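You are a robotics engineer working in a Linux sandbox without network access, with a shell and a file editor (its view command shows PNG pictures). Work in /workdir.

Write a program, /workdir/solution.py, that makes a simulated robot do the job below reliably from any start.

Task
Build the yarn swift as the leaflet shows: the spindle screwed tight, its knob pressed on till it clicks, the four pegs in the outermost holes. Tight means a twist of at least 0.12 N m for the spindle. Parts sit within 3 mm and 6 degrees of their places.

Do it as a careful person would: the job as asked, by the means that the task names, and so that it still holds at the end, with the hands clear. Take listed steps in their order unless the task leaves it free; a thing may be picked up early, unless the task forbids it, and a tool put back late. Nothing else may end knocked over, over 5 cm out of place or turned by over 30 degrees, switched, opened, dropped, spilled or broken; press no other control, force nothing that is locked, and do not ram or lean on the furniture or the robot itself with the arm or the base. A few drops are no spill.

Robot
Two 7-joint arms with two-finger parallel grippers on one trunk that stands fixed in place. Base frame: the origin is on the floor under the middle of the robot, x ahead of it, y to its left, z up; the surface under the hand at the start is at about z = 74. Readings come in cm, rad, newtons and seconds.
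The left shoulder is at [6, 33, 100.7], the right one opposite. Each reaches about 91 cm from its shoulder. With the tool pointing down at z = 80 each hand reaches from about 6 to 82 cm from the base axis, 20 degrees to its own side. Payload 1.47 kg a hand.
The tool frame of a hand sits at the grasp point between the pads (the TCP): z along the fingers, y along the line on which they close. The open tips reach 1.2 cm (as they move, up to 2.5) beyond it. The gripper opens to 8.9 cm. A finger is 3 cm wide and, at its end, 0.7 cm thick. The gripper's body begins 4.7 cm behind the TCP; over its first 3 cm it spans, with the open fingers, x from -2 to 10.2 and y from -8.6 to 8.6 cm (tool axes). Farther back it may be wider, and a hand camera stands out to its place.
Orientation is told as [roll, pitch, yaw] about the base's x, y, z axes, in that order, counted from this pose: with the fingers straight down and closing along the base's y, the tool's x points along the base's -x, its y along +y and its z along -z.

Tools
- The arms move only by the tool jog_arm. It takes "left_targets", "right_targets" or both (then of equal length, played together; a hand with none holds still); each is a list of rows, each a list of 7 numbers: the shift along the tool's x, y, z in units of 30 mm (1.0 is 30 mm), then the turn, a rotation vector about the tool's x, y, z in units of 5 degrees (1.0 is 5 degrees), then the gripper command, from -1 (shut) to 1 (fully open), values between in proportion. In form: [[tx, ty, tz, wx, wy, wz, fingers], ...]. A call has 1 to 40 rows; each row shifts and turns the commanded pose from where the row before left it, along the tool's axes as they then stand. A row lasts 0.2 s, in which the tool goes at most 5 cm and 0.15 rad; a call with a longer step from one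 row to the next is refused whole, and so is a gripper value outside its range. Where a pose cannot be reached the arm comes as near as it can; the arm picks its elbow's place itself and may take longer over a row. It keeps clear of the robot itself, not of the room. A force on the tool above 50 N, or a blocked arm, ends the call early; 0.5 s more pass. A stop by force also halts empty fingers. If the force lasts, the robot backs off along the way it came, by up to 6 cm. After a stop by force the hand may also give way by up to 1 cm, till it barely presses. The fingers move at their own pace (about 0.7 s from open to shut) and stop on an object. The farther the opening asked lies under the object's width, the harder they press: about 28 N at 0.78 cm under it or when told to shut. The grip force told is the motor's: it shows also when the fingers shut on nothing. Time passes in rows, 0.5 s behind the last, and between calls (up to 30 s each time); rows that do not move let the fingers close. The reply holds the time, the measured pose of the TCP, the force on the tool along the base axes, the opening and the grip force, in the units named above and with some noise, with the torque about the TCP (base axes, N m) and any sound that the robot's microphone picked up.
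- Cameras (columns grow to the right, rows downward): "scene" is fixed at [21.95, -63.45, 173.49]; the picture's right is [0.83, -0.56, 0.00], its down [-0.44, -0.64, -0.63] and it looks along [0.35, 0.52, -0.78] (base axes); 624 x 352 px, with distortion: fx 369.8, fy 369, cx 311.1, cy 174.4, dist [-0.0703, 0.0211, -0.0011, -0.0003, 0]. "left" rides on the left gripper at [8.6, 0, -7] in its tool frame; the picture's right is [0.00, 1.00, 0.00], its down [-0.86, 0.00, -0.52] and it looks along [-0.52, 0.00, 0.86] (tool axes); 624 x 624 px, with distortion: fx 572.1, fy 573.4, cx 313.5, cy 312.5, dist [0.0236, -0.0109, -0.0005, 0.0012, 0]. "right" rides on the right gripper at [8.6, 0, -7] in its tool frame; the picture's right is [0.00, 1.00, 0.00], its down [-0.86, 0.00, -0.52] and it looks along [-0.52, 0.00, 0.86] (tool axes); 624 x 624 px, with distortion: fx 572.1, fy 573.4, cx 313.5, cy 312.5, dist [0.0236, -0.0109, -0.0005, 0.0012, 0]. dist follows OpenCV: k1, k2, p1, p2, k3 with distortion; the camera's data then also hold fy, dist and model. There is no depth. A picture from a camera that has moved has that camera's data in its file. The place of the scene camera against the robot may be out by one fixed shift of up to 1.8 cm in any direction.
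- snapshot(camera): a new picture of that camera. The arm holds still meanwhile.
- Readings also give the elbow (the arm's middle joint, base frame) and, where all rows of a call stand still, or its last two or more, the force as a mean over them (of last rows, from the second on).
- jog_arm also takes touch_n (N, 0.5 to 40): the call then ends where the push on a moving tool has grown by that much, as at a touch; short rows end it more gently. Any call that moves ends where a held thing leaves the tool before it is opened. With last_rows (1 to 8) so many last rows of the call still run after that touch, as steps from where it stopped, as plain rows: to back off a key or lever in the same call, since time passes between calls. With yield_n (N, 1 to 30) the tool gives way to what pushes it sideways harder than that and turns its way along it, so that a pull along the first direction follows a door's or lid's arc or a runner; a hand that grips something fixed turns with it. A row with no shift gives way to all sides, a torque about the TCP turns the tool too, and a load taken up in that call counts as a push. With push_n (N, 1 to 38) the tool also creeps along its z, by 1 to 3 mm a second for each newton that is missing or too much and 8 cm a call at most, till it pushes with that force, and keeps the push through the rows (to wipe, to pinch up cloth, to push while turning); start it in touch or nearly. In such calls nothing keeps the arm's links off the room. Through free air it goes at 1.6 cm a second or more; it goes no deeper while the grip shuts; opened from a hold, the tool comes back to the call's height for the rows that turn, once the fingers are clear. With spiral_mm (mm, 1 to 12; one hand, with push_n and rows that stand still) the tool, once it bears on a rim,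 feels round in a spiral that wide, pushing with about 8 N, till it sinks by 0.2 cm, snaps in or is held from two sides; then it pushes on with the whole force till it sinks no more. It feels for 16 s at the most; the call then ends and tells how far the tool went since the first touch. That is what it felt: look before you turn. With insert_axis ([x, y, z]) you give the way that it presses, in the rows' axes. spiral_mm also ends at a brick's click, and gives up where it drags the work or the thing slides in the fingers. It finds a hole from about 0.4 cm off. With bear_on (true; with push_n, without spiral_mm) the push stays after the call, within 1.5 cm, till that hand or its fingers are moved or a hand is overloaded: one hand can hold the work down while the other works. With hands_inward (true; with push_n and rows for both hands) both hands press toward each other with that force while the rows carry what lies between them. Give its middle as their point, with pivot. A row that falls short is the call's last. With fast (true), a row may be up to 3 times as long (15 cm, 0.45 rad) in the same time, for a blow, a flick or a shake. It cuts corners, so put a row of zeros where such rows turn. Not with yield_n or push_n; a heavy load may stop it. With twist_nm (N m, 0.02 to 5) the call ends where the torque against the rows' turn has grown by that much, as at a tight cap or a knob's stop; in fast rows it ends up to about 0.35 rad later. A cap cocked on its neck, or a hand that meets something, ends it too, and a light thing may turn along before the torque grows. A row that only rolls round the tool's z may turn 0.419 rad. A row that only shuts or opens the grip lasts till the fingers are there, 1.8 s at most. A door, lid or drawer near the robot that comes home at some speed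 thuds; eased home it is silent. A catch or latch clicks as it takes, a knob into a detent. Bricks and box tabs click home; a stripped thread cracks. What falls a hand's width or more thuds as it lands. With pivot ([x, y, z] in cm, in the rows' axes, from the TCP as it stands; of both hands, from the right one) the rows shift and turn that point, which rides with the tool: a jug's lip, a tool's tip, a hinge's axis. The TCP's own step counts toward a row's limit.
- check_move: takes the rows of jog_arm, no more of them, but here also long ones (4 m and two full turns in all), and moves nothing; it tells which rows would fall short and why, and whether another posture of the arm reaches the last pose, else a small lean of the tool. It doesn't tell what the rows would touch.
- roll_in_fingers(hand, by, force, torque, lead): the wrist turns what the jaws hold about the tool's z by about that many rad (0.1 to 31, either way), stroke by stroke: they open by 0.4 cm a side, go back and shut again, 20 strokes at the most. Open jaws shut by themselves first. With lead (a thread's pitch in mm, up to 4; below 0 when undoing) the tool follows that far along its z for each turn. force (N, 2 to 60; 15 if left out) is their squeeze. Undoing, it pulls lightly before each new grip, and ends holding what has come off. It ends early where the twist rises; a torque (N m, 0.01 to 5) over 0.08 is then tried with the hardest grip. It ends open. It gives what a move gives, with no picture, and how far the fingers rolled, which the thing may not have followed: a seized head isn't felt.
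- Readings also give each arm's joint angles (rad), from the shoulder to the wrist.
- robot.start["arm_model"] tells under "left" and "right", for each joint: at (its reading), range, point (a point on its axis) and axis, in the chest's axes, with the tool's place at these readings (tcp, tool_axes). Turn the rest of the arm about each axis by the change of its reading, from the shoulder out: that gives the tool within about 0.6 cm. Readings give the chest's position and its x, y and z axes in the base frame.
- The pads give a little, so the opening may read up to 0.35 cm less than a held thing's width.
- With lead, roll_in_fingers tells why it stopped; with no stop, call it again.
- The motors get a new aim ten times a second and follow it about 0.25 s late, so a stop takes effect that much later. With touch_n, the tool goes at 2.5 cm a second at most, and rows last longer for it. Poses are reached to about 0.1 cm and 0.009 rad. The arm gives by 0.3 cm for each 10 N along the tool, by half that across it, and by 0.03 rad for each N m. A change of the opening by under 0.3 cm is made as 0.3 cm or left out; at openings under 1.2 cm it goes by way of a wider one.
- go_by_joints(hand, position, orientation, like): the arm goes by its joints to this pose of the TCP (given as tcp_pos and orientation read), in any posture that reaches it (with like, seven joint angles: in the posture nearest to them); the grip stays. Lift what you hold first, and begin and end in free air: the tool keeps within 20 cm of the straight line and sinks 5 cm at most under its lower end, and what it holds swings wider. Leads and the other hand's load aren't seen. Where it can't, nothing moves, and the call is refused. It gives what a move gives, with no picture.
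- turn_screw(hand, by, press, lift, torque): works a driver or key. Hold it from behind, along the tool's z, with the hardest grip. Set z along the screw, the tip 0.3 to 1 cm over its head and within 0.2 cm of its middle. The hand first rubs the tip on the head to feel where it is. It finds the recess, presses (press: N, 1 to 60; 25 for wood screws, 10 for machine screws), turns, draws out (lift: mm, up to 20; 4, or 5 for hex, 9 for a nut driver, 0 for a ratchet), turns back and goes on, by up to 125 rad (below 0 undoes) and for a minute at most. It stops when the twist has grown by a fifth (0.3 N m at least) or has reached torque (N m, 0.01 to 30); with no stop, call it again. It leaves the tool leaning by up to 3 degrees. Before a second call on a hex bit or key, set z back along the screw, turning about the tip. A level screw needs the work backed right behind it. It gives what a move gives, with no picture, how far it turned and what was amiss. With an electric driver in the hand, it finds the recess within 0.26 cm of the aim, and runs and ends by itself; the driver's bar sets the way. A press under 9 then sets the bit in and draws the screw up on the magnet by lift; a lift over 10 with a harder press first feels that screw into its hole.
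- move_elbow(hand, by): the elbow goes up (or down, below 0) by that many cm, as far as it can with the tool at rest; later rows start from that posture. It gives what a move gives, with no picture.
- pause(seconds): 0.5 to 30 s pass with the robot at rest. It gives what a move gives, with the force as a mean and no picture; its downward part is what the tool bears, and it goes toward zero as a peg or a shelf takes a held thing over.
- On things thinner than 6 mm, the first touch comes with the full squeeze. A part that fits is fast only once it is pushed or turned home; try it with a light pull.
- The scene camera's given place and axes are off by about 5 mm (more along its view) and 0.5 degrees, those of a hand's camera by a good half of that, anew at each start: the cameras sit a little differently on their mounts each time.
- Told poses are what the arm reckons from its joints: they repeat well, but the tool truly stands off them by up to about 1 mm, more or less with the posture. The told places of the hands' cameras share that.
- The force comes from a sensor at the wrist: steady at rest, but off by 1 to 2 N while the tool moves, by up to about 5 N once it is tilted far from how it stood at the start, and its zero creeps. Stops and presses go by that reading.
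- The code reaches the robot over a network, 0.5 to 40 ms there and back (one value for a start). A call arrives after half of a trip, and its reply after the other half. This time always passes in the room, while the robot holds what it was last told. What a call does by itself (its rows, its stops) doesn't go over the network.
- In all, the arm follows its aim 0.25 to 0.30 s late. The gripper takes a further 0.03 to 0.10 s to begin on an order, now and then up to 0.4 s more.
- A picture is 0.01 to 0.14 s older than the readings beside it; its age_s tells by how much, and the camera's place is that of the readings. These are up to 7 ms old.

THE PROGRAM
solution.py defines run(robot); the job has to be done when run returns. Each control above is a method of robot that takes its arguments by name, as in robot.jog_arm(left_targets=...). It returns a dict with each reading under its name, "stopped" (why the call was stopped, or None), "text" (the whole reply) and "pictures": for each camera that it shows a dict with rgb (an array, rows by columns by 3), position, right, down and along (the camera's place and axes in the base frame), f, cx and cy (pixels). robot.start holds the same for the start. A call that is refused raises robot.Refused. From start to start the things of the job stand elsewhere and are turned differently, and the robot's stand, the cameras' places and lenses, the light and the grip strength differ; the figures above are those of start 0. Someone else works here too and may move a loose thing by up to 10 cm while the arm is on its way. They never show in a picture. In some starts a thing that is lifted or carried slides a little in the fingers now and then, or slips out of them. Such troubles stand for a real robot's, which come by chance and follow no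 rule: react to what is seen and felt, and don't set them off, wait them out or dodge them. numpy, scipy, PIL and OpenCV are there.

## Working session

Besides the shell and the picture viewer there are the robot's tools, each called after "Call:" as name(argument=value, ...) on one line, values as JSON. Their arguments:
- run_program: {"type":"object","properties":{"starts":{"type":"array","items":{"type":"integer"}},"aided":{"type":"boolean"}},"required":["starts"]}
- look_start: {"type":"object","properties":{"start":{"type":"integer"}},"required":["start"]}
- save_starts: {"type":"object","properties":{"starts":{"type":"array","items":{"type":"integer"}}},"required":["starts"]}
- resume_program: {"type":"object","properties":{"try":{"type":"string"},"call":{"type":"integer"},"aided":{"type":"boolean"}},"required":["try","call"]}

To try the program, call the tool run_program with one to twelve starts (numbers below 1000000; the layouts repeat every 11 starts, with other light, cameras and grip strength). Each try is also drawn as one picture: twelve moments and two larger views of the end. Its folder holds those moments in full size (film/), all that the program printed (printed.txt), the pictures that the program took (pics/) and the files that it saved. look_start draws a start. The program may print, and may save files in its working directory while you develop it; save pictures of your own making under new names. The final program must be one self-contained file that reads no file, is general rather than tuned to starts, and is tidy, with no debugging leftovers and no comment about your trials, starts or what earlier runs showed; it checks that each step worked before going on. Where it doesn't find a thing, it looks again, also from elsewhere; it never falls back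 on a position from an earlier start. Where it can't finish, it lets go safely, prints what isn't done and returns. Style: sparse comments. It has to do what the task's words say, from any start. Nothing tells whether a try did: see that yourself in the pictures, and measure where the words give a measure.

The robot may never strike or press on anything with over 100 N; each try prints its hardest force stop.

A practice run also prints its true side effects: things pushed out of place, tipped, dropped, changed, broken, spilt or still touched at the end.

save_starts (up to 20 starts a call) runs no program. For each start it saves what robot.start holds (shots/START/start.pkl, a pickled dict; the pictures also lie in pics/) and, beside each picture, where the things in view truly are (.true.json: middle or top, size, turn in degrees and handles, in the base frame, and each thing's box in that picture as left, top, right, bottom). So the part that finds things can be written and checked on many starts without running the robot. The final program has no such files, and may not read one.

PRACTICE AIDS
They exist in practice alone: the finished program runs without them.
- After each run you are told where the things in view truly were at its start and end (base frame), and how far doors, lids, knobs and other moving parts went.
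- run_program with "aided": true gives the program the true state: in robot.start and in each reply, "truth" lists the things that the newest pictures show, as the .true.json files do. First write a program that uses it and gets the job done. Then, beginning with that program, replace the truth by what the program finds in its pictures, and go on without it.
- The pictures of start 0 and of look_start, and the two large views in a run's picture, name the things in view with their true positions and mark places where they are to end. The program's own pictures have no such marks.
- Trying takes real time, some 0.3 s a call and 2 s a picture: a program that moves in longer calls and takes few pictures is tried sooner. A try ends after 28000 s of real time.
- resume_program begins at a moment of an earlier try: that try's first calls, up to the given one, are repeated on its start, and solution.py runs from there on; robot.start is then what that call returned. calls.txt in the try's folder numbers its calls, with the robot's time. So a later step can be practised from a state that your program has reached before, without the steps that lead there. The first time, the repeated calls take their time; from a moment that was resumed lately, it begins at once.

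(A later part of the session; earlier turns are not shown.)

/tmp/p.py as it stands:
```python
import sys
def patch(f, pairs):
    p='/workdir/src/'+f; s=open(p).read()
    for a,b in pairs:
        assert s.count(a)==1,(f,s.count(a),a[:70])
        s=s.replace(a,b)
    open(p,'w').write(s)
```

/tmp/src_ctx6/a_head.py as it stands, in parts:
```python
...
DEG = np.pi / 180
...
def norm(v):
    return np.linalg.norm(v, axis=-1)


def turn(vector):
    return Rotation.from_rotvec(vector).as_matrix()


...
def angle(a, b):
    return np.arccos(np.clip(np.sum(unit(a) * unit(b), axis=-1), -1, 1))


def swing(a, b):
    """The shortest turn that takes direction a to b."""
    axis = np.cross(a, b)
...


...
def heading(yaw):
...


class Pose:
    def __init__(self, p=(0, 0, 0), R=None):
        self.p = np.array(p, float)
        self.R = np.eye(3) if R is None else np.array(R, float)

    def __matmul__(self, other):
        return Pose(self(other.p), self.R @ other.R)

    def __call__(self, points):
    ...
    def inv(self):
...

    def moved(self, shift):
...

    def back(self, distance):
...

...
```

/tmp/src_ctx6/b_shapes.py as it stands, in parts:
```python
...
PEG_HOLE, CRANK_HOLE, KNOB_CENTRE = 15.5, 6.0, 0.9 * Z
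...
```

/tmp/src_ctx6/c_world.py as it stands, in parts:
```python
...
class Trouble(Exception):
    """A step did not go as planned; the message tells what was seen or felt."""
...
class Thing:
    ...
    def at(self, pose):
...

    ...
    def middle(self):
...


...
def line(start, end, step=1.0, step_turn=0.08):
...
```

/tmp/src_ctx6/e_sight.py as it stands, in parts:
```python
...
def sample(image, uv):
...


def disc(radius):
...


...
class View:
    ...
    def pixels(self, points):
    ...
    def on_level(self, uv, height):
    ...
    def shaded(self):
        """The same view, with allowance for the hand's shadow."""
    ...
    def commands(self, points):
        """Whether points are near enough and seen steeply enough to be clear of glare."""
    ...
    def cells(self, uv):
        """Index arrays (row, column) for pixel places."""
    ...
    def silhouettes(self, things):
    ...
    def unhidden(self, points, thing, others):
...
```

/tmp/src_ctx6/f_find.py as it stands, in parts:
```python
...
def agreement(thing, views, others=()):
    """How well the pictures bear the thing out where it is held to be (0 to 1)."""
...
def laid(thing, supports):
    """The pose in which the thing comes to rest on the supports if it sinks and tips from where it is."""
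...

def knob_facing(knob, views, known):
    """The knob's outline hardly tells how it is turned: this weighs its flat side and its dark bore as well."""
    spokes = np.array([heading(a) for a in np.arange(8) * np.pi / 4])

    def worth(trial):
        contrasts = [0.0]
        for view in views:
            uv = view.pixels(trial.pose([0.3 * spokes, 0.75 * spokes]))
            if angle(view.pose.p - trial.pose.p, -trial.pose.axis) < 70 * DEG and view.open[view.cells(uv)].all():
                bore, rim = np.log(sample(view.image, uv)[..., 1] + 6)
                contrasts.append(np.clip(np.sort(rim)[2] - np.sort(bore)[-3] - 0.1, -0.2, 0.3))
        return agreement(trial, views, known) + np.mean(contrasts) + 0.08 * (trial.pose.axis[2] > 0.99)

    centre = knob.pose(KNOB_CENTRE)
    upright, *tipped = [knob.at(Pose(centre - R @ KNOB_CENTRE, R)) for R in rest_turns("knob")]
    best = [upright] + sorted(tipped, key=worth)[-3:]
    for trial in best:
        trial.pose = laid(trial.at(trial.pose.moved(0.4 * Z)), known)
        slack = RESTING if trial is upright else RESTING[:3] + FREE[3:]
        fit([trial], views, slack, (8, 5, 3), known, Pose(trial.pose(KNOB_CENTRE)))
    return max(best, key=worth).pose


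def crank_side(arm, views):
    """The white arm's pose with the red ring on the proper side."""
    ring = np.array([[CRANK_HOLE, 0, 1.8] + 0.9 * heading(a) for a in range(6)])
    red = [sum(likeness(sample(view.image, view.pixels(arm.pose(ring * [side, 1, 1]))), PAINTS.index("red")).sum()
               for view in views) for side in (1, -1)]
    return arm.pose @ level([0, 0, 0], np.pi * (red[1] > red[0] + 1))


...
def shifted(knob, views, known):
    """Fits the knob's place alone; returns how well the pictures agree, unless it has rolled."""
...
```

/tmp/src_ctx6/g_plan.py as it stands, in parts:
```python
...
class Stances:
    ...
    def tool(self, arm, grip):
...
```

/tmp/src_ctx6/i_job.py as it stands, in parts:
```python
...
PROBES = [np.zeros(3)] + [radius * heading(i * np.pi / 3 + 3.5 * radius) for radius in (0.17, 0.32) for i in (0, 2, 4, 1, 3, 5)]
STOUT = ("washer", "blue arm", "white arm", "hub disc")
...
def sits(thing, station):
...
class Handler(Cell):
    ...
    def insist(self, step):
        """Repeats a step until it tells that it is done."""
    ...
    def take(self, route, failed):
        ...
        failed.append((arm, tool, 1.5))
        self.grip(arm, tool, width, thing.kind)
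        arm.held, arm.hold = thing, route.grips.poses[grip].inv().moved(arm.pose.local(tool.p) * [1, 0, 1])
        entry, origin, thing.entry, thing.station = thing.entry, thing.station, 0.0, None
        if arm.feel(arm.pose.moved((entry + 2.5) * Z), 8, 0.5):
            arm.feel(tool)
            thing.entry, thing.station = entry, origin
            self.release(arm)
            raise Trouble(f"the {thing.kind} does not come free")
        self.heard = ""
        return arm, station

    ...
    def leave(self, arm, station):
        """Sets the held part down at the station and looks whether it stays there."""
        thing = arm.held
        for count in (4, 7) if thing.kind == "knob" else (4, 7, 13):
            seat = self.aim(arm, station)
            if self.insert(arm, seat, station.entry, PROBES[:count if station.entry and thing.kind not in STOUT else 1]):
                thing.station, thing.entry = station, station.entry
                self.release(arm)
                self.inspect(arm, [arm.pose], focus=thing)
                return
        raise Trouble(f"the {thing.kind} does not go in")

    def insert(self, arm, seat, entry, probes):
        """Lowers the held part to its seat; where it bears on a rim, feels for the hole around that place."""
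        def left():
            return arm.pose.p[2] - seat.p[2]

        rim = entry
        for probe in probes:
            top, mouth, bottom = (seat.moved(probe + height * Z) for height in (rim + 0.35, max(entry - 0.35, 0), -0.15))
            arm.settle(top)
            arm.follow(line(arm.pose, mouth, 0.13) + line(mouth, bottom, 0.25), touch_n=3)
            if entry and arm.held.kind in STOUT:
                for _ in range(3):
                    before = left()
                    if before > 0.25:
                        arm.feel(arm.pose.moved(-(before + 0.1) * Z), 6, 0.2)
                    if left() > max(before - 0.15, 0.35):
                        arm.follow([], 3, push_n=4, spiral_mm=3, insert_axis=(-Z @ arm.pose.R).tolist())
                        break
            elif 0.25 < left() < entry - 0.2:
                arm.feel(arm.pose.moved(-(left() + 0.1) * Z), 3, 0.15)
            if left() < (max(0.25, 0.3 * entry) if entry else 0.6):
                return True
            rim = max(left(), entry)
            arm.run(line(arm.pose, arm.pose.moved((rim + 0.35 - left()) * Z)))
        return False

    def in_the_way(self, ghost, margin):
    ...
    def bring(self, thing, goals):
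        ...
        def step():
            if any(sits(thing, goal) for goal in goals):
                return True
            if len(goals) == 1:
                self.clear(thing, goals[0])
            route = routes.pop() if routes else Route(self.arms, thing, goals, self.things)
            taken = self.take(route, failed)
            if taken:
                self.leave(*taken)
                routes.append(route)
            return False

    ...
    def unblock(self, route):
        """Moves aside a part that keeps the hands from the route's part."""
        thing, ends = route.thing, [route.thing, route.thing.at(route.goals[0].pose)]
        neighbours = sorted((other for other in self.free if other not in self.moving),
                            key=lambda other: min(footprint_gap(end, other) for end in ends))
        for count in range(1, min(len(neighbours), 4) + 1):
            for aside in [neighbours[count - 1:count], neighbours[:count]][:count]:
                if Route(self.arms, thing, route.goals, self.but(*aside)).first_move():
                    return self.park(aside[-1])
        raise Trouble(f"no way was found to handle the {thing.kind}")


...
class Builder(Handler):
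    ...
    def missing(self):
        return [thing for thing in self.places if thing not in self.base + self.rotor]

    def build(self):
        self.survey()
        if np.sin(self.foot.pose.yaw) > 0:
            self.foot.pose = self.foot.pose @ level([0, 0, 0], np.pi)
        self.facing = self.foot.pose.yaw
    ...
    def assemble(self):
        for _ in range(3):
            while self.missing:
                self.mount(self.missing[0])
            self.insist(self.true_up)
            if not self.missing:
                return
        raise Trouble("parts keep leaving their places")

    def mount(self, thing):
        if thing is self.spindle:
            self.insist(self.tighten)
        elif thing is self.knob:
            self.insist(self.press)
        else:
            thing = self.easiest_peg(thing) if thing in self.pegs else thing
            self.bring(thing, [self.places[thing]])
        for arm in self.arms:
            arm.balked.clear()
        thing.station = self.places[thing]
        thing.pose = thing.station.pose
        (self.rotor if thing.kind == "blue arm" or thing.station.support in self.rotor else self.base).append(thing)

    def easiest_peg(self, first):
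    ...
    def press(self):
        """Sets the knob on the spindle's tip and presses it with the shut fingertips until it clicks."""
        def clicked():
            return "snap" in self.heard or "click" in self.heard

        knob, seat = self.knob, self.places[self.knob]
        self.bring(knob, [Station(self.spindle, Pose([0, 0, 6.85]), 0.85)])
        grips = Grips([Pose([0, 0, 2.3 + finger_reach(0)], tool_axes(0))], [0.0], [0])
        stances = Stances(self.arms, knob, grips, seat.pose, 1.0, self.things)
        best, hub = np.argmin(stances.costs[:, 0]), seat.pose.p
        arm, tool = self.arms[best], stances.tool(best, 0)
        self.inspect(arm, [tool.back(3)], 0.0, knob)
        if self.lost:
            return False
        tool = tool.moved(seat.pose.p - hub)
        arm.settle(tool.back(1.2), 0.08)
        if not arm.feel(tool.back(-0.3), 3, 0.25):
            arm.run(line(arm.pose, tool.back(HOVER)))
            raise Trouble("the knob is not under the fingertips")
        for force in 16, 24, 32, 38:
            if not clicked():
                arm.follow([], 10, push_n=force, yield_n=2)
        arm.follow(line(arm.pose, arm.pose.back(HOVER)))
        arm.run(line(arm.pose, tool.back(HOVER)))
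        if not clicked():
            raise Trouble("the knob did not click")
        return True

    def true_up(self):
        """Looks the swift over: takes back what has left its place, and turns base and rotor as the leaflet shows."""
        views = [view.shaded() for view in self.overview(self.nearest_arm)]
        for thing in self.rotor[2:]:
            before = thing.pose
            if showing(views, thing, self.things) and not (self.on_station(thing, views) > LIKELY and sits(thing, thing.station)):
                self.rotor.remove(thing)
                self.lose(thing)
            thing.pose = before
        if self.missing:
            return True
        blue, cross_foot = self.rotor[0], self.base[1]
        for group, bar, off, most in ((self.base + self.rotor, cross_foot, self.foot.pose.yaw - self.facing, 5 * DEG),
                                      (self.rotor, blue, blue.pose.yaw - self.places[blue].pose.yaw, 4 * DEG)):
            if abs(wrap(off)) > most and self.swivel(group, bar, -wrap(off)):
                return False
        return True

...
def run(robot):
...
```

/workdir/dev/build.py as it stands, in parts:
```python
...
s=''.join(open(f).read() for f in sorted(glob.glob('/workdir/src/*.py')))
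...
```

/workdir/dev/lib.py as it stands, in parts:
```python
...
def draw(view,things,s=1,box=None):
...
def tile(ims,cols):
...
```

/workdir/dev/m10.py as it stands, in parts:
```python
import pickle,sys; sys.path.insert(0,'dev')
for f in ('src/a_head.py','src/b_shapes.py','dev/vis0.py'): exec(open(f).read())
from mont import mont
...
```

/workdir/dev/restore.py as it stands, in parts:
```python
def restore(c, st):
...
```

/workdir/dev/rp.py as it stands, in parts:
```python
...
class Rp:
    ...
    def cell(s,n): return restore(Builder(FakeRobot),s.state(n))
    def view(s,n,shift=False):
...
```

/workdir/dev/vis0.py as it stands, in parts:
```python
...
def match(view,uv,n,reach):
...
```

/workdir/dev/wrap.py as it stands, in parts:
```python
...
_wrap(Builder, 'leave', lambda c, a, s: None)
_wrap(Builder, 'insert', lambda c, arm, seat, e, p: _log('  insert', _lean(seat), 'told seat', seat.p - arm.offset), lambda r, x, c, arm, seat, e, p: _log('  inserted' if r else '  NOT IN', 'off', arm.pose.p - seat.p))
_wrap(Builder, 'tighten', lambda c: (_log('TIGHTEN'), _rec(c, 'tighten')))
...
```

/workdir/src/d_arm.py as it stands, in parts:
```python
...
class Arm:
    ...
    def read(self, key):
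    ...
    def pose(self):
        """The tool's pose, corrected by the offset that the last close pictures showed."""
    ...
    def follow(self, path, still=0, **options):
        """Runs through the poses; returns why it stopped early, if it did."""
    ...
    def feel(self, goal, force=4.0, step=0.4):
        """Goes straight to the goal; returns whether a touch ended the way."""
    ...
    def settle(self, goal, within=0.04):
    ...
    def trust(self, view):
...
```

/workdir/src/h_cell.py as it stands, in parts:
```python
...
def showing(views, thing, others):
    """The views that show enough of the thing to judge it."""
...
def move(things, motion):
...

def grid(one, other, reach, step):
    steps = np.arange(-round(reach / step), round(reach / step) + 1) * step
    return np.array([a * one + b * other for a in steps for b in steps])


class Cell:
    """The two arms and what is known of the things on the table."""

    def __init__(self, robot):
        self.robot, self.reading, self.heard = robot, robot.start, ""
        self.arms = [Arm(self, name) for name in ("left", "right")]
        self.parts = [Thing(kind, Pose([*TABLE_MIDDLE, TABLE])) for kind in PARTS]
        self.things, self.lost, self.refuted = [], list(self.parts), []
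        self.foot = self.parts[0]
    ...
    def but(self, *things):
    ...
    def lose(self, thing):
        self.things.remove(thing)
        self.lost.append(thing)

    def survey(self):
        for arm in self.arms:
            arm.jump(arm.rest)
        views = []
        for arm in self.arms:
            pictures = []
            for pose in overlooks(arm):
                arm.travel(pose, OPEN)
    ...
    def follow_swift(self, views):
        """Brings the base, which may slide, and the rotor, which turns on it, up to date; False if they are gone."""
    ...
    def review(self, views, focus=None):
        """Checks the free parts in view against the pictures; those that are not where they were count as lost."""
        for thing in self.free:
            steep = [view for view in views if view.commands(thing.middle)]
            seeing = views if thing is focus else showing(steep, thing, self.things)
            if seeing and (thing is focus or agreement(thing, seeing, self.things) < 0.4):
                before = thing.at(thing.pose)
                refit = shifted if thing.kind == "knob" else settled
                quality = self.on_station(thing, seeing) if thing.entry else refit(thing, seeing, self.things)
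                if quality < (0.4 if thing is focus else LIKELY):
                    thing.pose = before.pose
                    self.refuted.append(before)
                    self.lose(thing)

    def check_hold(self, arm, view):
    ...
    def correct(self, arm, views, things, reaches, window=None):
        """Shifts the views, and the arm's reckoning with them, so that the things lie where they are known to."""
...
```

```bash
cd /workdir; cat > /tmp/e2.py <<'E'
import sys; sys.path.insert(0,'/tmp')
from p import patch
patch('h_cell.py',[
("""        self.things.remove(thing)
        self.lost.append(thing)

    def survey""","""        self.things.remove(thing)
        self.lost.append(thing)
        if thing in self.rotor:
            self.rotor.remove(thing)

    def refute(self, thing):
        self.refuted.append(thing.at(thing.pose))
        self.lose(thing)

    def survey"""),
('''        """Checks the free parts in view against the pictures; those that are not where they were count as lost."""
        for thing in self.free:''','''        """Checks the loose parts in view against the pictures; those that are not where they were count as lost."""
        for thing in self.free + self.rotor[2:]:'''),
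("""                before = thing.at(thing.pose)
                refit = shifted if thing.kind == "knob" else settled
""","""                before, refit = thing.pose, shifted if thing.kind == "knob" else settled
"""),
("""                    thing.pose = before.pose
                    self.refuted.append(before)
                    self.lose(thing)
""","""                    thing.pose = before
                    self.refute(thing)
"""),
])
patch('i_job.py',[
("""            raise Trouble(f"the {thing.kind} does not come free")
        self.heard = ""
""","""            raise Trouble(f"the {thing.kind} does not come free")
"""),
("""            if self.insert(arm, seat, station.entry, PROBES[:count if station.entry and thing.kind not in STOUT else 1]):
""","""            if self.insert(arm, seat, station, PROBES[:count if station.entry and thing.kind not in STOUT else 1]):
"""),
('''    def insert(self, arm, seat, entry, probes):
        """Lowers the held part to its seat; where it bears on a rim, feels for the hole around that place."""
        def left():
            return arm.pose.p[2] - seat.p[2]

        rim = entry
        for probe in probes:
            top, mouth, bottom = (seat.moved(probe + height * Z) for height in (rim + 0.35, max(entry - 0.35, 0), -0.15))
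            arm.settle(top)
            arm.follow(line(arm.pose, mouth, 0.13) + line(mouth, bottom, 0.25), touch_n=3)
            if entry and arm.held.kind in STOUT:
                for _ in range(3):
                    before = left()
                    if before > 0.25:
                        arm.feel(arm.pose.moved(-(before + 0.1) * Z), 6, 0.2)
                    if left() > max(before - 0.15, 0.35):
                        arm.follow([], 3, push_n=4, spiral_mm=3, insert_axis=(-Z @ arm.pose.R).tolist())
                        break
            elif 0.25 < left() < entry - 0.2:
                arm.feel(arm.pose.moved(-(left() + 0.1) * Z), 3, 0.15)
            if left() < (max(0.25, 0.3 * entry) if entry else 0.6):
                return True
            rim = max(left(), entry)
            arm.run(line(arm.pose, arm.pose.moved((rim + 0.35 - left()) * Z)))
        return False
''','''    def insert(self, arm, seat, station, probes):
        """Lowers the held part to its seat; where it bears on a rim, feels for the hole around that place."""
        lower = self.ease_in if station.support in self.rotor and arm.held.kind not in STOUT else self.push_in
        rim = station.entry
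        for probe in probes:
            arm.settle(seat.moved(probe + (rim + 0.35) * Z))
            if lower(arm, seat.moved(probe), station.entry):
                return True
            left = arm.pose.p[2] - seat.p[2]
            rim = max(left, station.entry)
            arm.run(line(arm.pose, arm.pose.moved((rim + 0.35 - left) * Z), 0.3), still=2)
        return False

    @staticmethod
    def push_in(arm, seat, entry):
        def left():
            return arm.pose.p[2] - seat.p[2]

        mouth = seat.moved(max(entry - 0.35, 0) * Z)
        arm.follow(line(arm.pose, mouth, 0.13) + line(mouth, seat.moved(-0.15 * Z), 0.25), touch_n=3)
        if entry and arm.held.kind in STOUT:
            for _ in range(3):
                before = left()
                if before > 0.25:
                    arm.feel(arm.pose.moved(-(before + 0.1) * Z), 6, 0.2)
                if left() > max(before - 0.15, 0.35):
                    arm.follow([], 3, push_n=4, spiral_mm=3, insert_axis=(-Z @ arm.pose.R).tolist())
                    break
        elif 0.25 < left() < entry - 0.2:
            arm.feel(arm.pose.moved(-(left() + 0.1) * Z), 6, 0.15)
        return left() < (max(0.25, 0.3 * entry) if entry else 0.6)

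    @staticmethod
    def ease_in(arm, seat, entry):
        """Stops just short of the seat: the least push rocks the rotor, which flips pegs out as it drops back."""
        unloaded = arm.read("contact_force")[2]
        for left in min(entry, 0.75), 0.6, 0.45, 0.3:
            touched = arm.follow(line(arm.pose, seat.moved(left * Z), 0.15), still=3, touch_n=3)
            if touched or arm.read("contact_force")[2] > unloaded + 1.1:
                return False
        return True
'''),
("""            if any(sits(thing, goal) for goal in goals):
                return True
            if len(goals) == 1:""","""            if any(sits(thing, goal) or goal.support in self.lost + self.free for goal in goals):
                return True
            if len(goals) == 1:"""),
("""        raise Trouble(f"no way was found to handle the {thing.kind}")""",
"""        self.refute(thing)
        raise Trouble(f"no way was found to handle the {thing.kind}")"""),
("""            while self.missing:
                self.mount(self.missing[0])
""","""            while self.missing:
                self.mount(self.missing[0])
                if self.knob in self.base and not self.clicked:
                    self.base.remove(self.knob)
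"""),
("""        return [thing for thing in self.places if thing not in self.base + self.rotor]
""","""        return [thing for thing in self.places if thing not in self.base + self.rotor]

    @property
    def clicked(self):
        return max(self.heard.rfind("snap"), self.heard.rfind("click")) > self.heard.rfind("pop")
"""),
("""        elif thing is self.knob:
            self.insist(self.press)
""","""        elif thing is self.knob:
            self.heard = ""
            self.insist(self.press)
"""),
("""        thing.station = self.places[thing]
        thing.pose = thing.station.pose
        (self.rotor if thing.kind == "blue arm" or thing.station.support in self.rotor else self.base).append(thing)
""","""        place = self.places[thing]
        if place.support in self.base + self.rotor:
            thing.station, thing.pose = place, place.pose
            (self.rotor if thing.kind == "blue arm" or place.support in self.rotor else self.base).append(thing)
"""),
("""        def clicked():
            return "snap" in self.heard or "click" in self.heard

""",""),
("            if not clicked():\n                arm.follow([], 10","            if not self.clicked:\n                arm.follow([], 10"),
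("        if not clicked():\n            raise","        if not self.clicked:\n            raise"),
("""                self.rotor.remove(thing)
                self.lose(thing)
""","""                self.lose(thing)
"""),
])
E
python3 /tmp/e2.py; sed -i "s/lambda c, arm, seat, e, p: _log('  insert'/lambda c, arm, seat, e, p: _log('  insert'/" dev/wrap.py; python3 dev/build.py wrap
cat > dev/t22.py <<'E'
# replay inspects with the present code: relative aiming errors against the logged truth, losses
exec(open('/workdir/dev/rp.py').read())
import re
def V(s): return np.array(s.split(),float)
for d in sys.argv[1:]:
    R=Rp(d); T={}; H={}
    for l in open(d+'/log.txt'):
        m=re.match(r'#(\d+) \S+\s+inspect \w+ 2 offset \[[^\]]*\] foot \|err \[([^\]]*)\]',l)
        if m: T[int(m[1])]=V(m[2])
        m=re.match(r'#(\d+) \S+\s+hold .*\|err \[([^\]]*)\]',l)
        if m: H[int(m[1])]=V(m[2])
    last=0
    for k,st in enumerate(R.S):
        if st['tag']!='inspect': continue
        ns=sorted(n for n in R.pics if last<n<=st['n'] and n>39)[-2:]; last=st['n']
        if len(ns)==2 and ns[1]-ns[0]>2: ns=ns[1:]
        c=restore(Builder(FakeRobot),st); old=c.foot.pose; before=restore(Builder(FakeRobot),R.S[k-1])
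        vs=[R.view(n) for n in ns]; a=c.arms[vs[0].hand]; o=a.offset
        move(c.base,before.foot.pose@old.inv()); move(c.rotor,Pose(c.foot.pose.p-old.p))
        if a.held:
            for v in vs: v.open=v.open*(1-cv2.dilate(v.silhouettes([a.held.at(v.tool@a.hold)]),disc(4)))
        c.correct(a,vs,c.but(a.held,*c.base,*c.rotor),(10,6,4,3)); ok=c.follow_swift(vs); a.trust(vs[-1])
        sv=[v.shaded() for v in vs]; lost=list(c.lost)
        qs=[f'{t.kind[-3:]}{agreement(t,s,c.things):.2f}' for t in c.rotor[2:] for s in [showing([v for v in sv if v.commands(t.middle)],t,c.things)] if s]
        c.review(sv); lost=[t.kind for t in c.lost if t not in lost]
        out=''
        if st['n'] in T and st['n'] in H and norm(a.held.middle[:2]-c.foot.pose.p[:2])<3:
            n=st['n']; out=f" rel was {T[n]-H[n]-o} now {T[n]+c.foot.pose.p-old.p-H[n]-a.offset}"
        if out or lost or qs or not ok: print(f"#{st['n']} {a.name[0]} {a.held.kind[:6] if a.held else ''} lean{angle(vs[-1].tool.axis,-Z)/DEG:.0f} off{a.offset}"+out,*qs,'' if ok else 'MOVED',lost or '')
E
(OMP_NUM_THREADS=1 python3 dev/t22.py runs/026_start24 runs/026_start33 > /tmp/o1 2>&1 & OMP_NUM_THREADS=1 python3 dev/t22.py runs/026_start25 runs/026_start34 > /tmp/o2 2>&1; wait); cat /tmp/o1 /tmp/o2 | sed 's/\[ /[/g; s/  */ /g'
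```

```text
2169 lines
#53 l cross lean0 off[-0.02 0.04 0.05] rel was [0.04 -0.01 0.07] now [0.02 -0.02 0.02] 
#96 r spindl lean50 off[-0.11 -0.16 -0.27] rel was [0. 0.46 -0.22] now [0.04 0.08 0.04] 
#117 r spindl lean50 off[-0.11 -0.07 -0.29] rel was [-0. 0.45 -0.18] now [0.05 0. 0.1 ] 
#157 r spindl lean50 off[-0.08 -0.12 -0.25] rel was [0.03 0.5 -0.21] now [0.06 0.13 0.03] 
#246 r spindl lean50 off[-0.1 -0.11 -0.26] rel was [0.07 0.53 -0.23] now [0.07 0.16 0.02] 
#271 r spindl lean50 off[-0.11 -0.12 -0.26] rel was [-0.02 0.5 -0.2 ] now [0.07 0.1 0.05] 
#311 r spindl lean50 off[-0.11 -0.09 -0.29] rel was [-0.08 0.53 -0.22] now [0.06 0.08 0.06] 
#415 r spindl lean50 off[-0.12 -0.1 -0.28] rel was [-0.06 0.46 -0.22] now [0.07 0.37 0.05] 
#441 r spindl lean50 off[-0.1 -0.08 -0.3 ] rel was [-0.08 0.57 -0.24] now [0.05 0.11 0.05] 
#478 r spindl lean50 off[-0.1 -0.14 -0.24] rel was [-0.06 0.52 -0.22] now [0.01 0.16 0.01] 
#648 r spindl lean50 off[-0.07 0.04 -0.24] rel was [0.25 0.02 -0.12] now [-0. 0.21 0.07] 
#752 r washer lean20 off[-0.09 0.05 -0.18] rel was [-0.01 0.02 -0.06] now [0.01 0.01 0.12] 
#774 l blue a lean0 off[-0.04 -0.1 0.02] rel was [-0.04 -0.08 0.09] now [-0.04 -0.08 0.07] 
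#796 r white lean0 off[0.07 0.26 -0.16] rel was [-0.01 -0.04 -0.25] now [-0.03 -0.01 -0.09] 
#819 r hub di lean0 off[0.06 -0.04 -0.25] rel was [-0.04 0.06 -0.04] now [0.03 0.07 0.21] 
#941 r knob lean0 off[0.07 -0.06 -0.23] rel was [0.02 0.06 -0.07] now [0.08 0.07 0.16] 
#1091 l crank lean15 off[-0.09 0.02 0. ] pin0.82 
#1111 r crank lean0 off[0.18 0.14 -0.22] pin0.39 
#1127 r lean0 off[0.1 0.02 -0.11] peg0.00 pin0.02 ['peg', 'crank pin']
#54 l cross lean0 off[-0.07 0.06 0.06] rel was [-0.05 0.06 0.06] now [-0.08 0.05 -0. ] 
#95 r spindl lean50 off[-0.19 -0.01 -0.05] rel was [-0.02 0.06 0.06] now [-0.03 0.09 0.04] 
#203 r washer lean10 off[-0.11 0.02 -0.05] rel was [-0.09 -0.08 -0.04] now [-0.08 -0.07 -0. ] 
#224 l blue a lean0 off[-0.19 0.01 0.01] rel was [-0.05 -0.02 0.08] now [-0.05 -0.02 0.07] 
#244 r white lean0 off[-0.08 0.16 0.01] rel was [0.06 -0.1 -0.05] now [0.04 -0.13 -0.06] 
#266 r hub di lean10 off[-0.09 0.01 0.02] rel was [-0.04 -0.06 0.05] now [-0.07 -0.01 0.03] 
#356 r knob lean0 off[-0.06 0.05 -0.02] rel was [0.08 -0.08 0.05] now [0.08 -0.04 0.07] 
#486 l crank lean15 off[-0.15 0.01 -0.02] pin0.78 
#541 l lean0 off[-0.08 0.01 0. ] rip0.49 
#101 l cross lean0 off[0.02 0.05 0.05] rel was [-0.14 0.08 0.09] now [-0.15 0.07 0.04] 
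#144 r spindl lean50 off[-0.13 0.03 -0.05] rel was [0.04 -0.01 -0.02] now [-0.03 0. 0.01] 
#259 r washer lean10 off[-0.06 -0.02 0. ] rel was [-0.02 -0.08 0.03] now [-0.02 -0.08 0.02] 
#280 l blue a lean0 off[-0.03 0.07 0.02] rel was [-0.18 0.06 -0.21] now [-0.19 0.07 -0.23] 
#306 l white lean1 off[0.06 0.06 0.04] rel was [0.06 0.01 0.03] now [0.03 -0.04 -0.01] 
#328 r hub di lean20 off[-0.11 0.03 0.01] rel was [-0.03 0. -0.01] now [0.06 0.02 -0.02] 
#464 l knob lean0 off[-0.1 0.06 0. ] rel was [0.17 -0.02 0.15] now [0.22 0. 0.15] 
#626 l crank lean15 off[-0.05 0.09 -0. ] pin0.68 
#63 l cross lean0 off[-0.06 0.11 0.04] rel was [-0. -0.11 -0.04] now [-0.03 -0.11 -0.08] 
#83 l cross lean0 off[-0.06 0.13 0.03] rel was [-0.07 -0.19 -0.02] now [-0.09 -0.19 -0.05] 
#136 l spindl lean50 off[-0.22 0.14 -0.04] rel was [0.02 -0.09 0.03] now [0.02 -0.08 0.03] 
#233 r washer lean20 off[-0.05 0.06 0.02] rel was [-0.1 0.01 0.02] now [-0.1 0.01 0. ] 
#254 l blue a lean0 off[-0.11 -0.06 0. ] rel was [0.01 -0.04 0.02] now [0.01 -0.04 0.02] 
#278 r white lean0 off[-0.05 0.13 0.08] rel was [0. 0.05 0.04] now [-0.01 0.01 -0.04] 
#296 r hub di lean0 off[0.02 0.12 -0.01] rel was [0.09 0.12 0.03] now [0.05 0.12 0.04] 
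#325 r knob lean15 off[-0.03 0.09 0. ] rel was [-0.12 -0.06 0.02] now [-0.13 -0.05 0.02] 
```

```bash
cd /workdir; cat > dev/t23.py <<'E'
exec(open('/workdir/dev/rp.py').read())
import re
def V(s): return np.array(s.split(),float)
ims=[]
for d in sys.argv[1:]:
    R=Rp(d)
    for l in open(d+'/log.txt'):
        m=re.match(r'#(\d+) \S+\s+EXAMINED \[([^\]]*)\]\s+\|err \[([^\]]*)\] tilt ([\d.]+)/(\d+)',l)
        if not m: continue
        n=int(m[1]); true=V(m[2])-V(m[3]); k=max(i for i,s in enumerate(R.S) if s['n']<n-4)
        c=restore(Builder(FakeRobot),R.S[k]); ns=[x for x in sorted(R.pics) if R.S[k]['n']<x<=n][-3:]; vs=[]; offs=[]
        if c.knob in c.lost or c.arms[0].held or c.arms[1].held: c=R.cell(n)
        for x in ns:
            v=R.view(x); a=c.arms[v.hand]; c.correct(a,[v],c.but(*c.base,*c.rotor),(10,6,4,3)); c.follow_swift([v]); a.trust(v); vs.append(v.shaded()); offs.append(a.offset)
        q=shifted(c.knob,vs,c.things); t0=time.time()
        c.knob.pose=knob_facing(c.knob,vs,c.but(c.knob))
        print(d[-2:],n,'was',m[4],'true',m[5],f'now {angle(c.knob.pose.axis,Z)/DEG:.0f} q{q:.2f} {agreement(c.knob,vs,c.things):.2f} err',c.knob.middle-true,*offs,f'{time.time()-t0:.0f}s')
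        for v in vs:
            u=np.clip(v.pixels(c.knob.middle).astype(int)-50,0,524); ims.append(draw(v,[c.knob],2.2,(*u,100,100)))
cv2.imwrite('/tmp/a.png',tile(ims,6))
E
OMP_NUM_THREADS=1 python3 dev/t23.py runs/026_start* | sed 's/\[ /[/g; s/  */ /g'
```

```text
24 832 was 49.1 true 0 now 0 q0.87 0.86 err [-0.13 0.05 -0.02] [-0.19 0.09 -0.21] [-0.05 -0.01 -0.16] [-0.23 -0.11 -0.2 ] 1s
24 857 was 48.0 true 0 now 51 q0.66 0.68 err [-0.14 0.24 0.32] [0.1 0.21 -0.02] [-0.03 0.15 -0.02] [-0.01 0.19 0.01] 1s
24 887 was 50.7 true 0 now 46 q0.74 0.57 err [-0.26 0.04 0.34] [-0.04 0.01 -0.06] [-0.02 -0.01 0. ] [-0.13 -0.03 -0.01] 1s
24 916 was 50.4 true 0 now 52 q0.68 0.64 err [-0.3 -0.02 0.32] [-0.02 -0. 0. ] [-0. -0. 0.] [-0.12 -0.03 -0. ] 1s
25 343 was 122.1 true 122 now 121 q0.80 0.83 err [0.03 0.02 0.06] [-0.1 0.03 -0.02] [0.02 -0.04 0.04] [-0.08 -0.03 0.04] 1s
25 370 was 44.6 true 78 now 0 q0.58 0.50 err [-0.17 -0.16 -0.19] [-0.09 -0.01 -0. ] [0.07 0.19 0.05] [0.04 -0.05 0.01] 1s
25 394 was 135.2 true 143 now 145 q0.74 0.74 err [-0. -0.13 -0.01] [0.04 -0.21 0.04] [-0.01 -0.01 0.03] [0.16 -0.06 -0.05] 1s
25 424 was 81.6 true 83 now 83 q0.78 0.85 err [-0.07 -0.07 -0.04] [-0.02 -0.06 0.02] [-0.06 0.03 0.01] [0.07 -0.03 -0.02] 1s
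25 451 was 0.0 true 0 now 0 q0.82 0.82 err [-0.08 0.08 -0.06] [0.02 0.04 0.02] [-0.01 0.2 0.03] [0.1 0.16 -0.02] 1s
33 281 was 146.0 true 143 now 145 q0.68 0.71 err [-0.26 0.04 0. ] [-0.16 0.03 0.01] [-0.14 -0.06 -0.02] [-0.24 -0.02 -0.05] 1s
33 310 was 80.2 true 79 now 47 q0.68 0.64 err [-0.1 -0.19 0.15] [-0.21 -0.03 0.05] [-0.01 -0.14 -0. ] [-0.01 -0.15 0.04] 1s
33 343 was 0.0 true 0 now 0 q0.77 0.78 err [-0.12 -0.08 -0.04] [-0.17 0.02 -0.05] [-0.06 -0.05 -0.02] [-0.08 -0.15 0.01] 1s
34 314 was 0.0 true 0 now 0 q0.88 0.89 err [-0.16 0.18 -0.07] [-0.09 0.11 0.05] [-0.05 0.01 0.01] [-0.18 0.05 0.01] 1s
```

View /tmp/a.png

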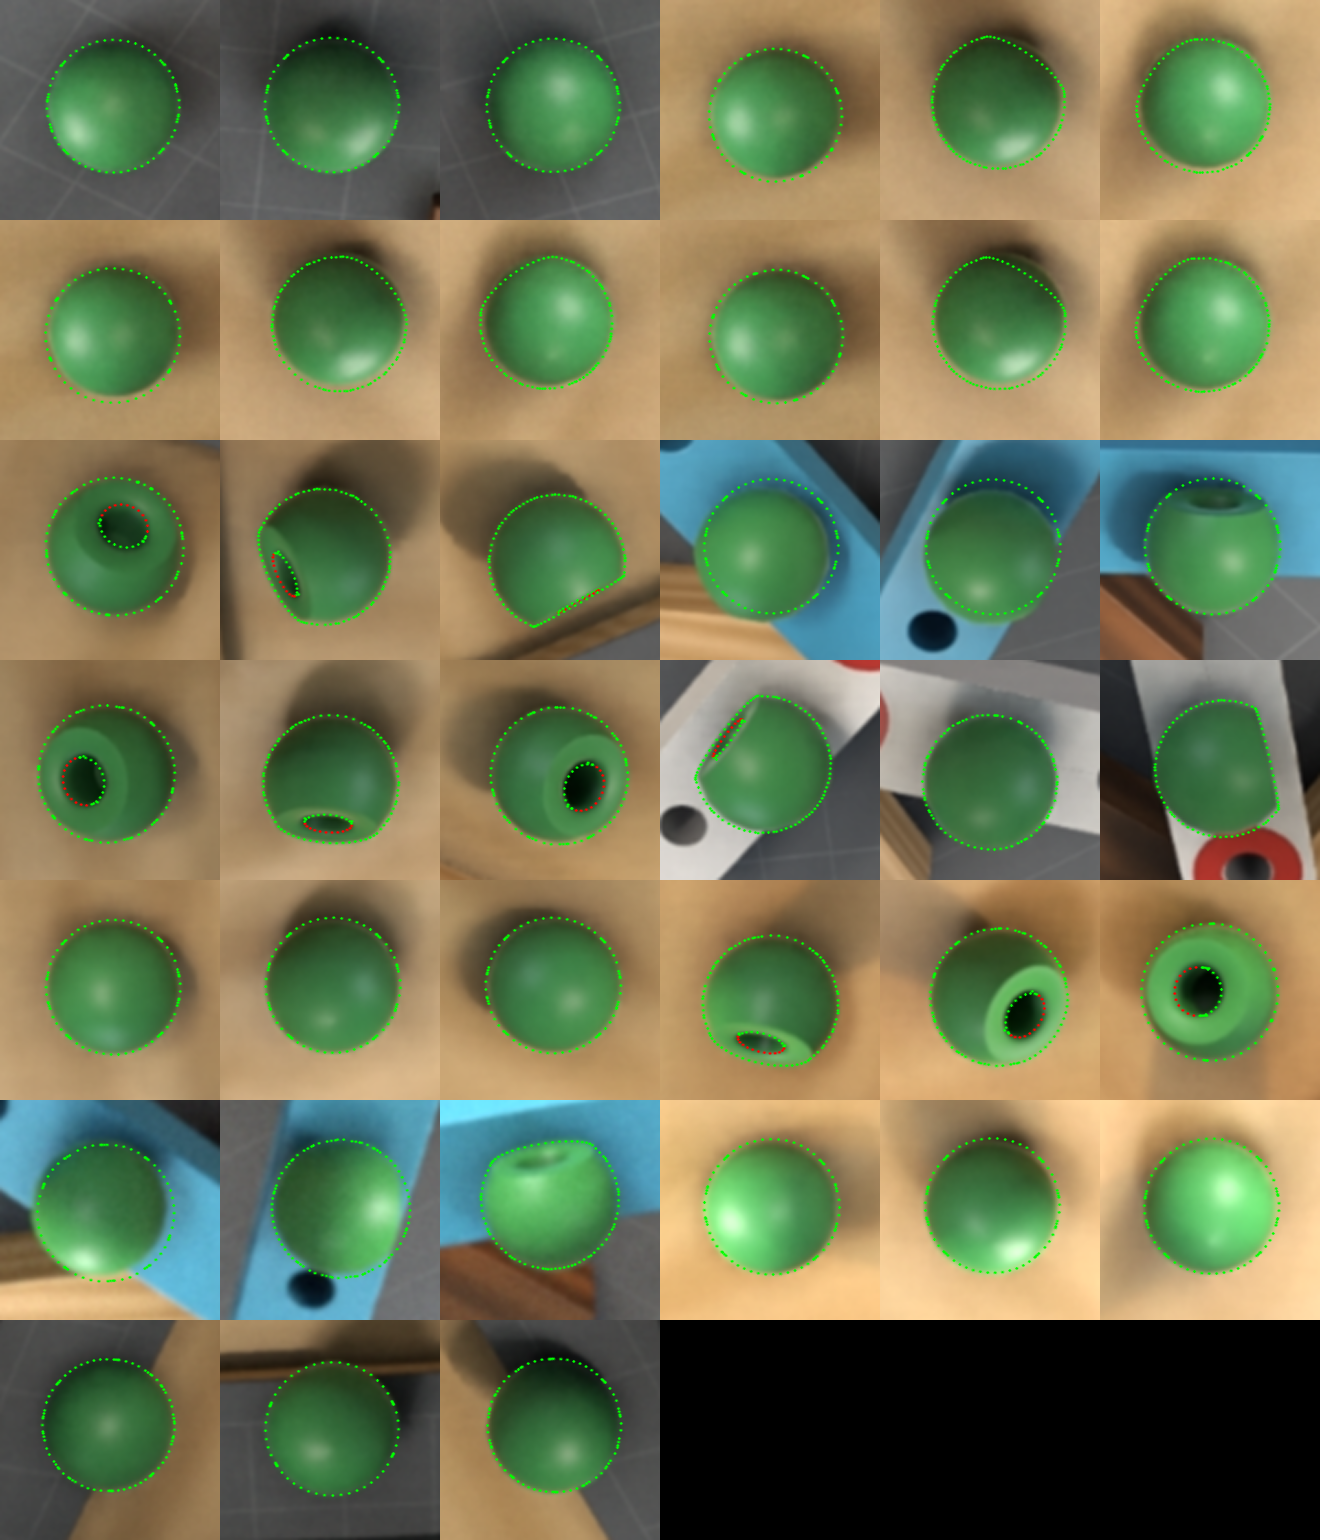

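```bash
cd /workdir; cat > /tmp/e3.py <<'E'
import sys; sys.path.insert(0,'/tmp')
from p import patch
s=open('/workdir/src/f_find.py').read()
old=s[s.index('def knob_facing'):s.index('def crank_side')]
new='''def knob_misfit(knob, axes, view, known):
    """For each axis: how badly the knob's green silhouette and dark bore go with it, and where its centre then shows."""
    centre, spokes = knob.pose(KNOB_CENTRE), np.array([heading(a) for a in np.arange(40) * np.pi / 20])
    frame, spots = Pose(centre, swing(Z, centre - view.pose.p)), grid(X, Y, 2.25, 0.03)
    red, green, blue = np.log(sample(view.image, view.pixels(frame(spots))) + 6).T
    mask = cv2.morphologyEx(np.uint8(green - np.maximum(red, blue) > 0.15).reshape(151, 151), cv2.MORPH_OPEN, disc(4))
    rim = frame(1.6 * spokes)
    shown = (view.open[view.cells(view.pixels(rim))] > 0) & view.unhidden(rim, knob, known)
    if mask.mean() < 0.12 or shown.sum() < 24:
        return None
    extent = (spots[mask.ravel() > 0] @ spokes[shown].T).max(0)
    expected = 1.4 * np.cos(np.maximum(50 * DEG - angle(-axes[:, None], spokes[shown] @ frame.R.T), 0))
    slack = np.c_[spokes[shown, :2], np.ones(shown.sum())]
    shifts, errors = np.linalg.lstsq(slack, (extent - expected).T, rcond=None)[:2]
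    centres = frame(shifts.T * [1, 1, 0])
    rings = np.array([0.3 * spokes[::5], 0.75 * spokes[::5]]) @ frame.R.T
    rings = rings - frame.axis * (rings @ axes.T / np.maximum(axes @ frame.axis, 0.2)).transpose(2, 0, 1)[..., None]
    bore, face = np.sort(np.log(sample(view.image, view.pixels((centres - 0.9 * axes)[:, None, None] + rings))[..., 1] + 6)).swapaxes(0, 1)
    contrast = np.clip(face[:, 2] - bore[:, -3] - 0.1, -0.2, 0.3) * np.clip(4 * axes @ frame.axis - 1, 0, 1)
    return np.sqrt(errors / shown.sum()) - 0.2 * contrast, centres


def knob_facing(knob, views, known):
    """The knob's pose; each picture is judged by itself, as the signs are smaller than the errors between them."""
    turns = [np.eye(3)] + [turn(Z * yaw) @ turn(Y * tilt * DEG) for tilt in range(55, 180, 4) for yaw in np.arange(0, 6.28, 0.1)]
    judged = [(view, *misfit) for view in views for misfit in [knob_misfit(knob, np.array(turns)[:, :, 2], view, known)] if misfit]
    if not judged:
        return knob.pose
    best = np.argmin(np.mean([misfit for _, misfit, _ in judged], 0) + 0.004 * np.sign(np.arange(len(turns))))
    pose = Pose(knob.pose(KNOB_CENTRE) - turns[best] @ KNOB_CENTRE, turns[best])
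    for _ in range(2):
        pose = laid(knob.at(pose.moved(0.4 * Z)), known)
        seen = [view.on_level(view.pixels(centres[best:best + 1]), pose(KNOB_CENTRE)[2])[0] for view, _, centres in judged]
        pose = pose.moved(np.mean(seen, 0) - pose(KNOB_CENTRE))
    return pose


'''
patch('f_find.py',[(old,new)])
s=open('/workdir/src/h_cell.py').read()
g=s[s.index('def grid('):s.index('class Cell')]
patch('h_cell.py',[(g,'')])
patch('a_head.py',[("class Pose:",g+"class Pose:"),
("    return np.array([a * one + b * other for a in steps for b in steps])","    return (steps[:, None, None] * one + steps[:, None] * other).reshape(-1, 3)")])
E
python3 /tmp/e3.py; OMP_NUM_THREADS=1 python3 dev/t23.py runs/026_start* | sed 's/\[ /[/g; s/  */ /g' | cut -c1-75; cat dev/t18.py
```

```text
24 832 was 49.1 true 0 now 0 q0.87 0.85 err [-0.15 0.05 -0.03] [-0.19 0.09 
24 857 was 48.0 true 0 now 0 q0.66 0.40 err [0. 0.18 -0.05] [0.1 0.21 -0.02
24 887 was 50.7 true 0 now 0 q0.74 0.46 err [-0.14 -0.02 -0.05] [-0.04 0.01
24 916 was 50.4 true 0 now 0 q0.68 0.43 err [-0.12 -0.04 -0.05] [-0.02 -0. 
25 343 was 122.1 true 122 now 127 q0.80 0.75 err [0.04 0.03 0.04] [-0.1 0.0
25 370 was 44.6 true 78 now 0 q0.58 0.41 err [-0.3 -0.17 -0.19] [-0.09 -0.0
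25 394 was 135.2 true 143 now 143 q0.74 0.74 err [-0.01 -0.13 -0.01] [0.04 
25 424 was 81.6 true 83 now 83 q0.78 0.85 err [-0.07 -0.08 -0.04] [-0.02 -0
25 451 was 0.0 true 0 now 0 q0.82 0.83 err [-0.11 0.08 -0.05] [0.02 0.04 0.
33 281 was 146.0 true 143 now 135 q0.68 0.58 err [-0.29 0.06 0.02] [-0.16 0
33 310 was 80.2 true 79 now 75 q0.68 0.66 err [-0.11 -0.13 0.01] [-0.21 -0.
33 343 was 0.0 true 0 now 0 q0.77 0.74 err [-0.14 -0.11 -0.05] [-0.17 0.02 
34 314 was 0.0 true 0 now 0 q0.88 0.84 err [-0.2 0.19 -0.06] [-0.09 0.11 0.
exec(open('/workdir/dev/rp.py').read())
R=Rp('runs/021_start22')
for m,truth,sets in((397,81,[(372,374),(374,383),(374,383,402),(376,381,400),(378,386,395),(388,392,397),(400,402),(372,400,381)]),(338,84,[(328,332,336),(330,334,338),(334,342,346),(328,340,348),(350,354,346)]),(310,143,[(308,310)])):
  for ns in sets:
    c=R.cell(m); vs=[R.view(n,True).shaded() for n in ns]; k=c.knob; t0=time.time(); ref=k.pose
    q0=shifted(k,vs,c.things); k.pose=knob_facing(k,vs,c.but(k))
    print(ns,[(round(angle(v.pose.p-k.middle,Z)/DEG),round(np.arctan2(*(v.pose.p-k.middle)[1::-1])/DEG)) for v in vs],f'q {q0:.2f} tilt {angle(k.pose.axis,Z)/DEG:.0f}/{truth} off {angle(k.pose.axis,ref.axis)/DEG:.0f} {time.time()-t0:.0f}s')
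```

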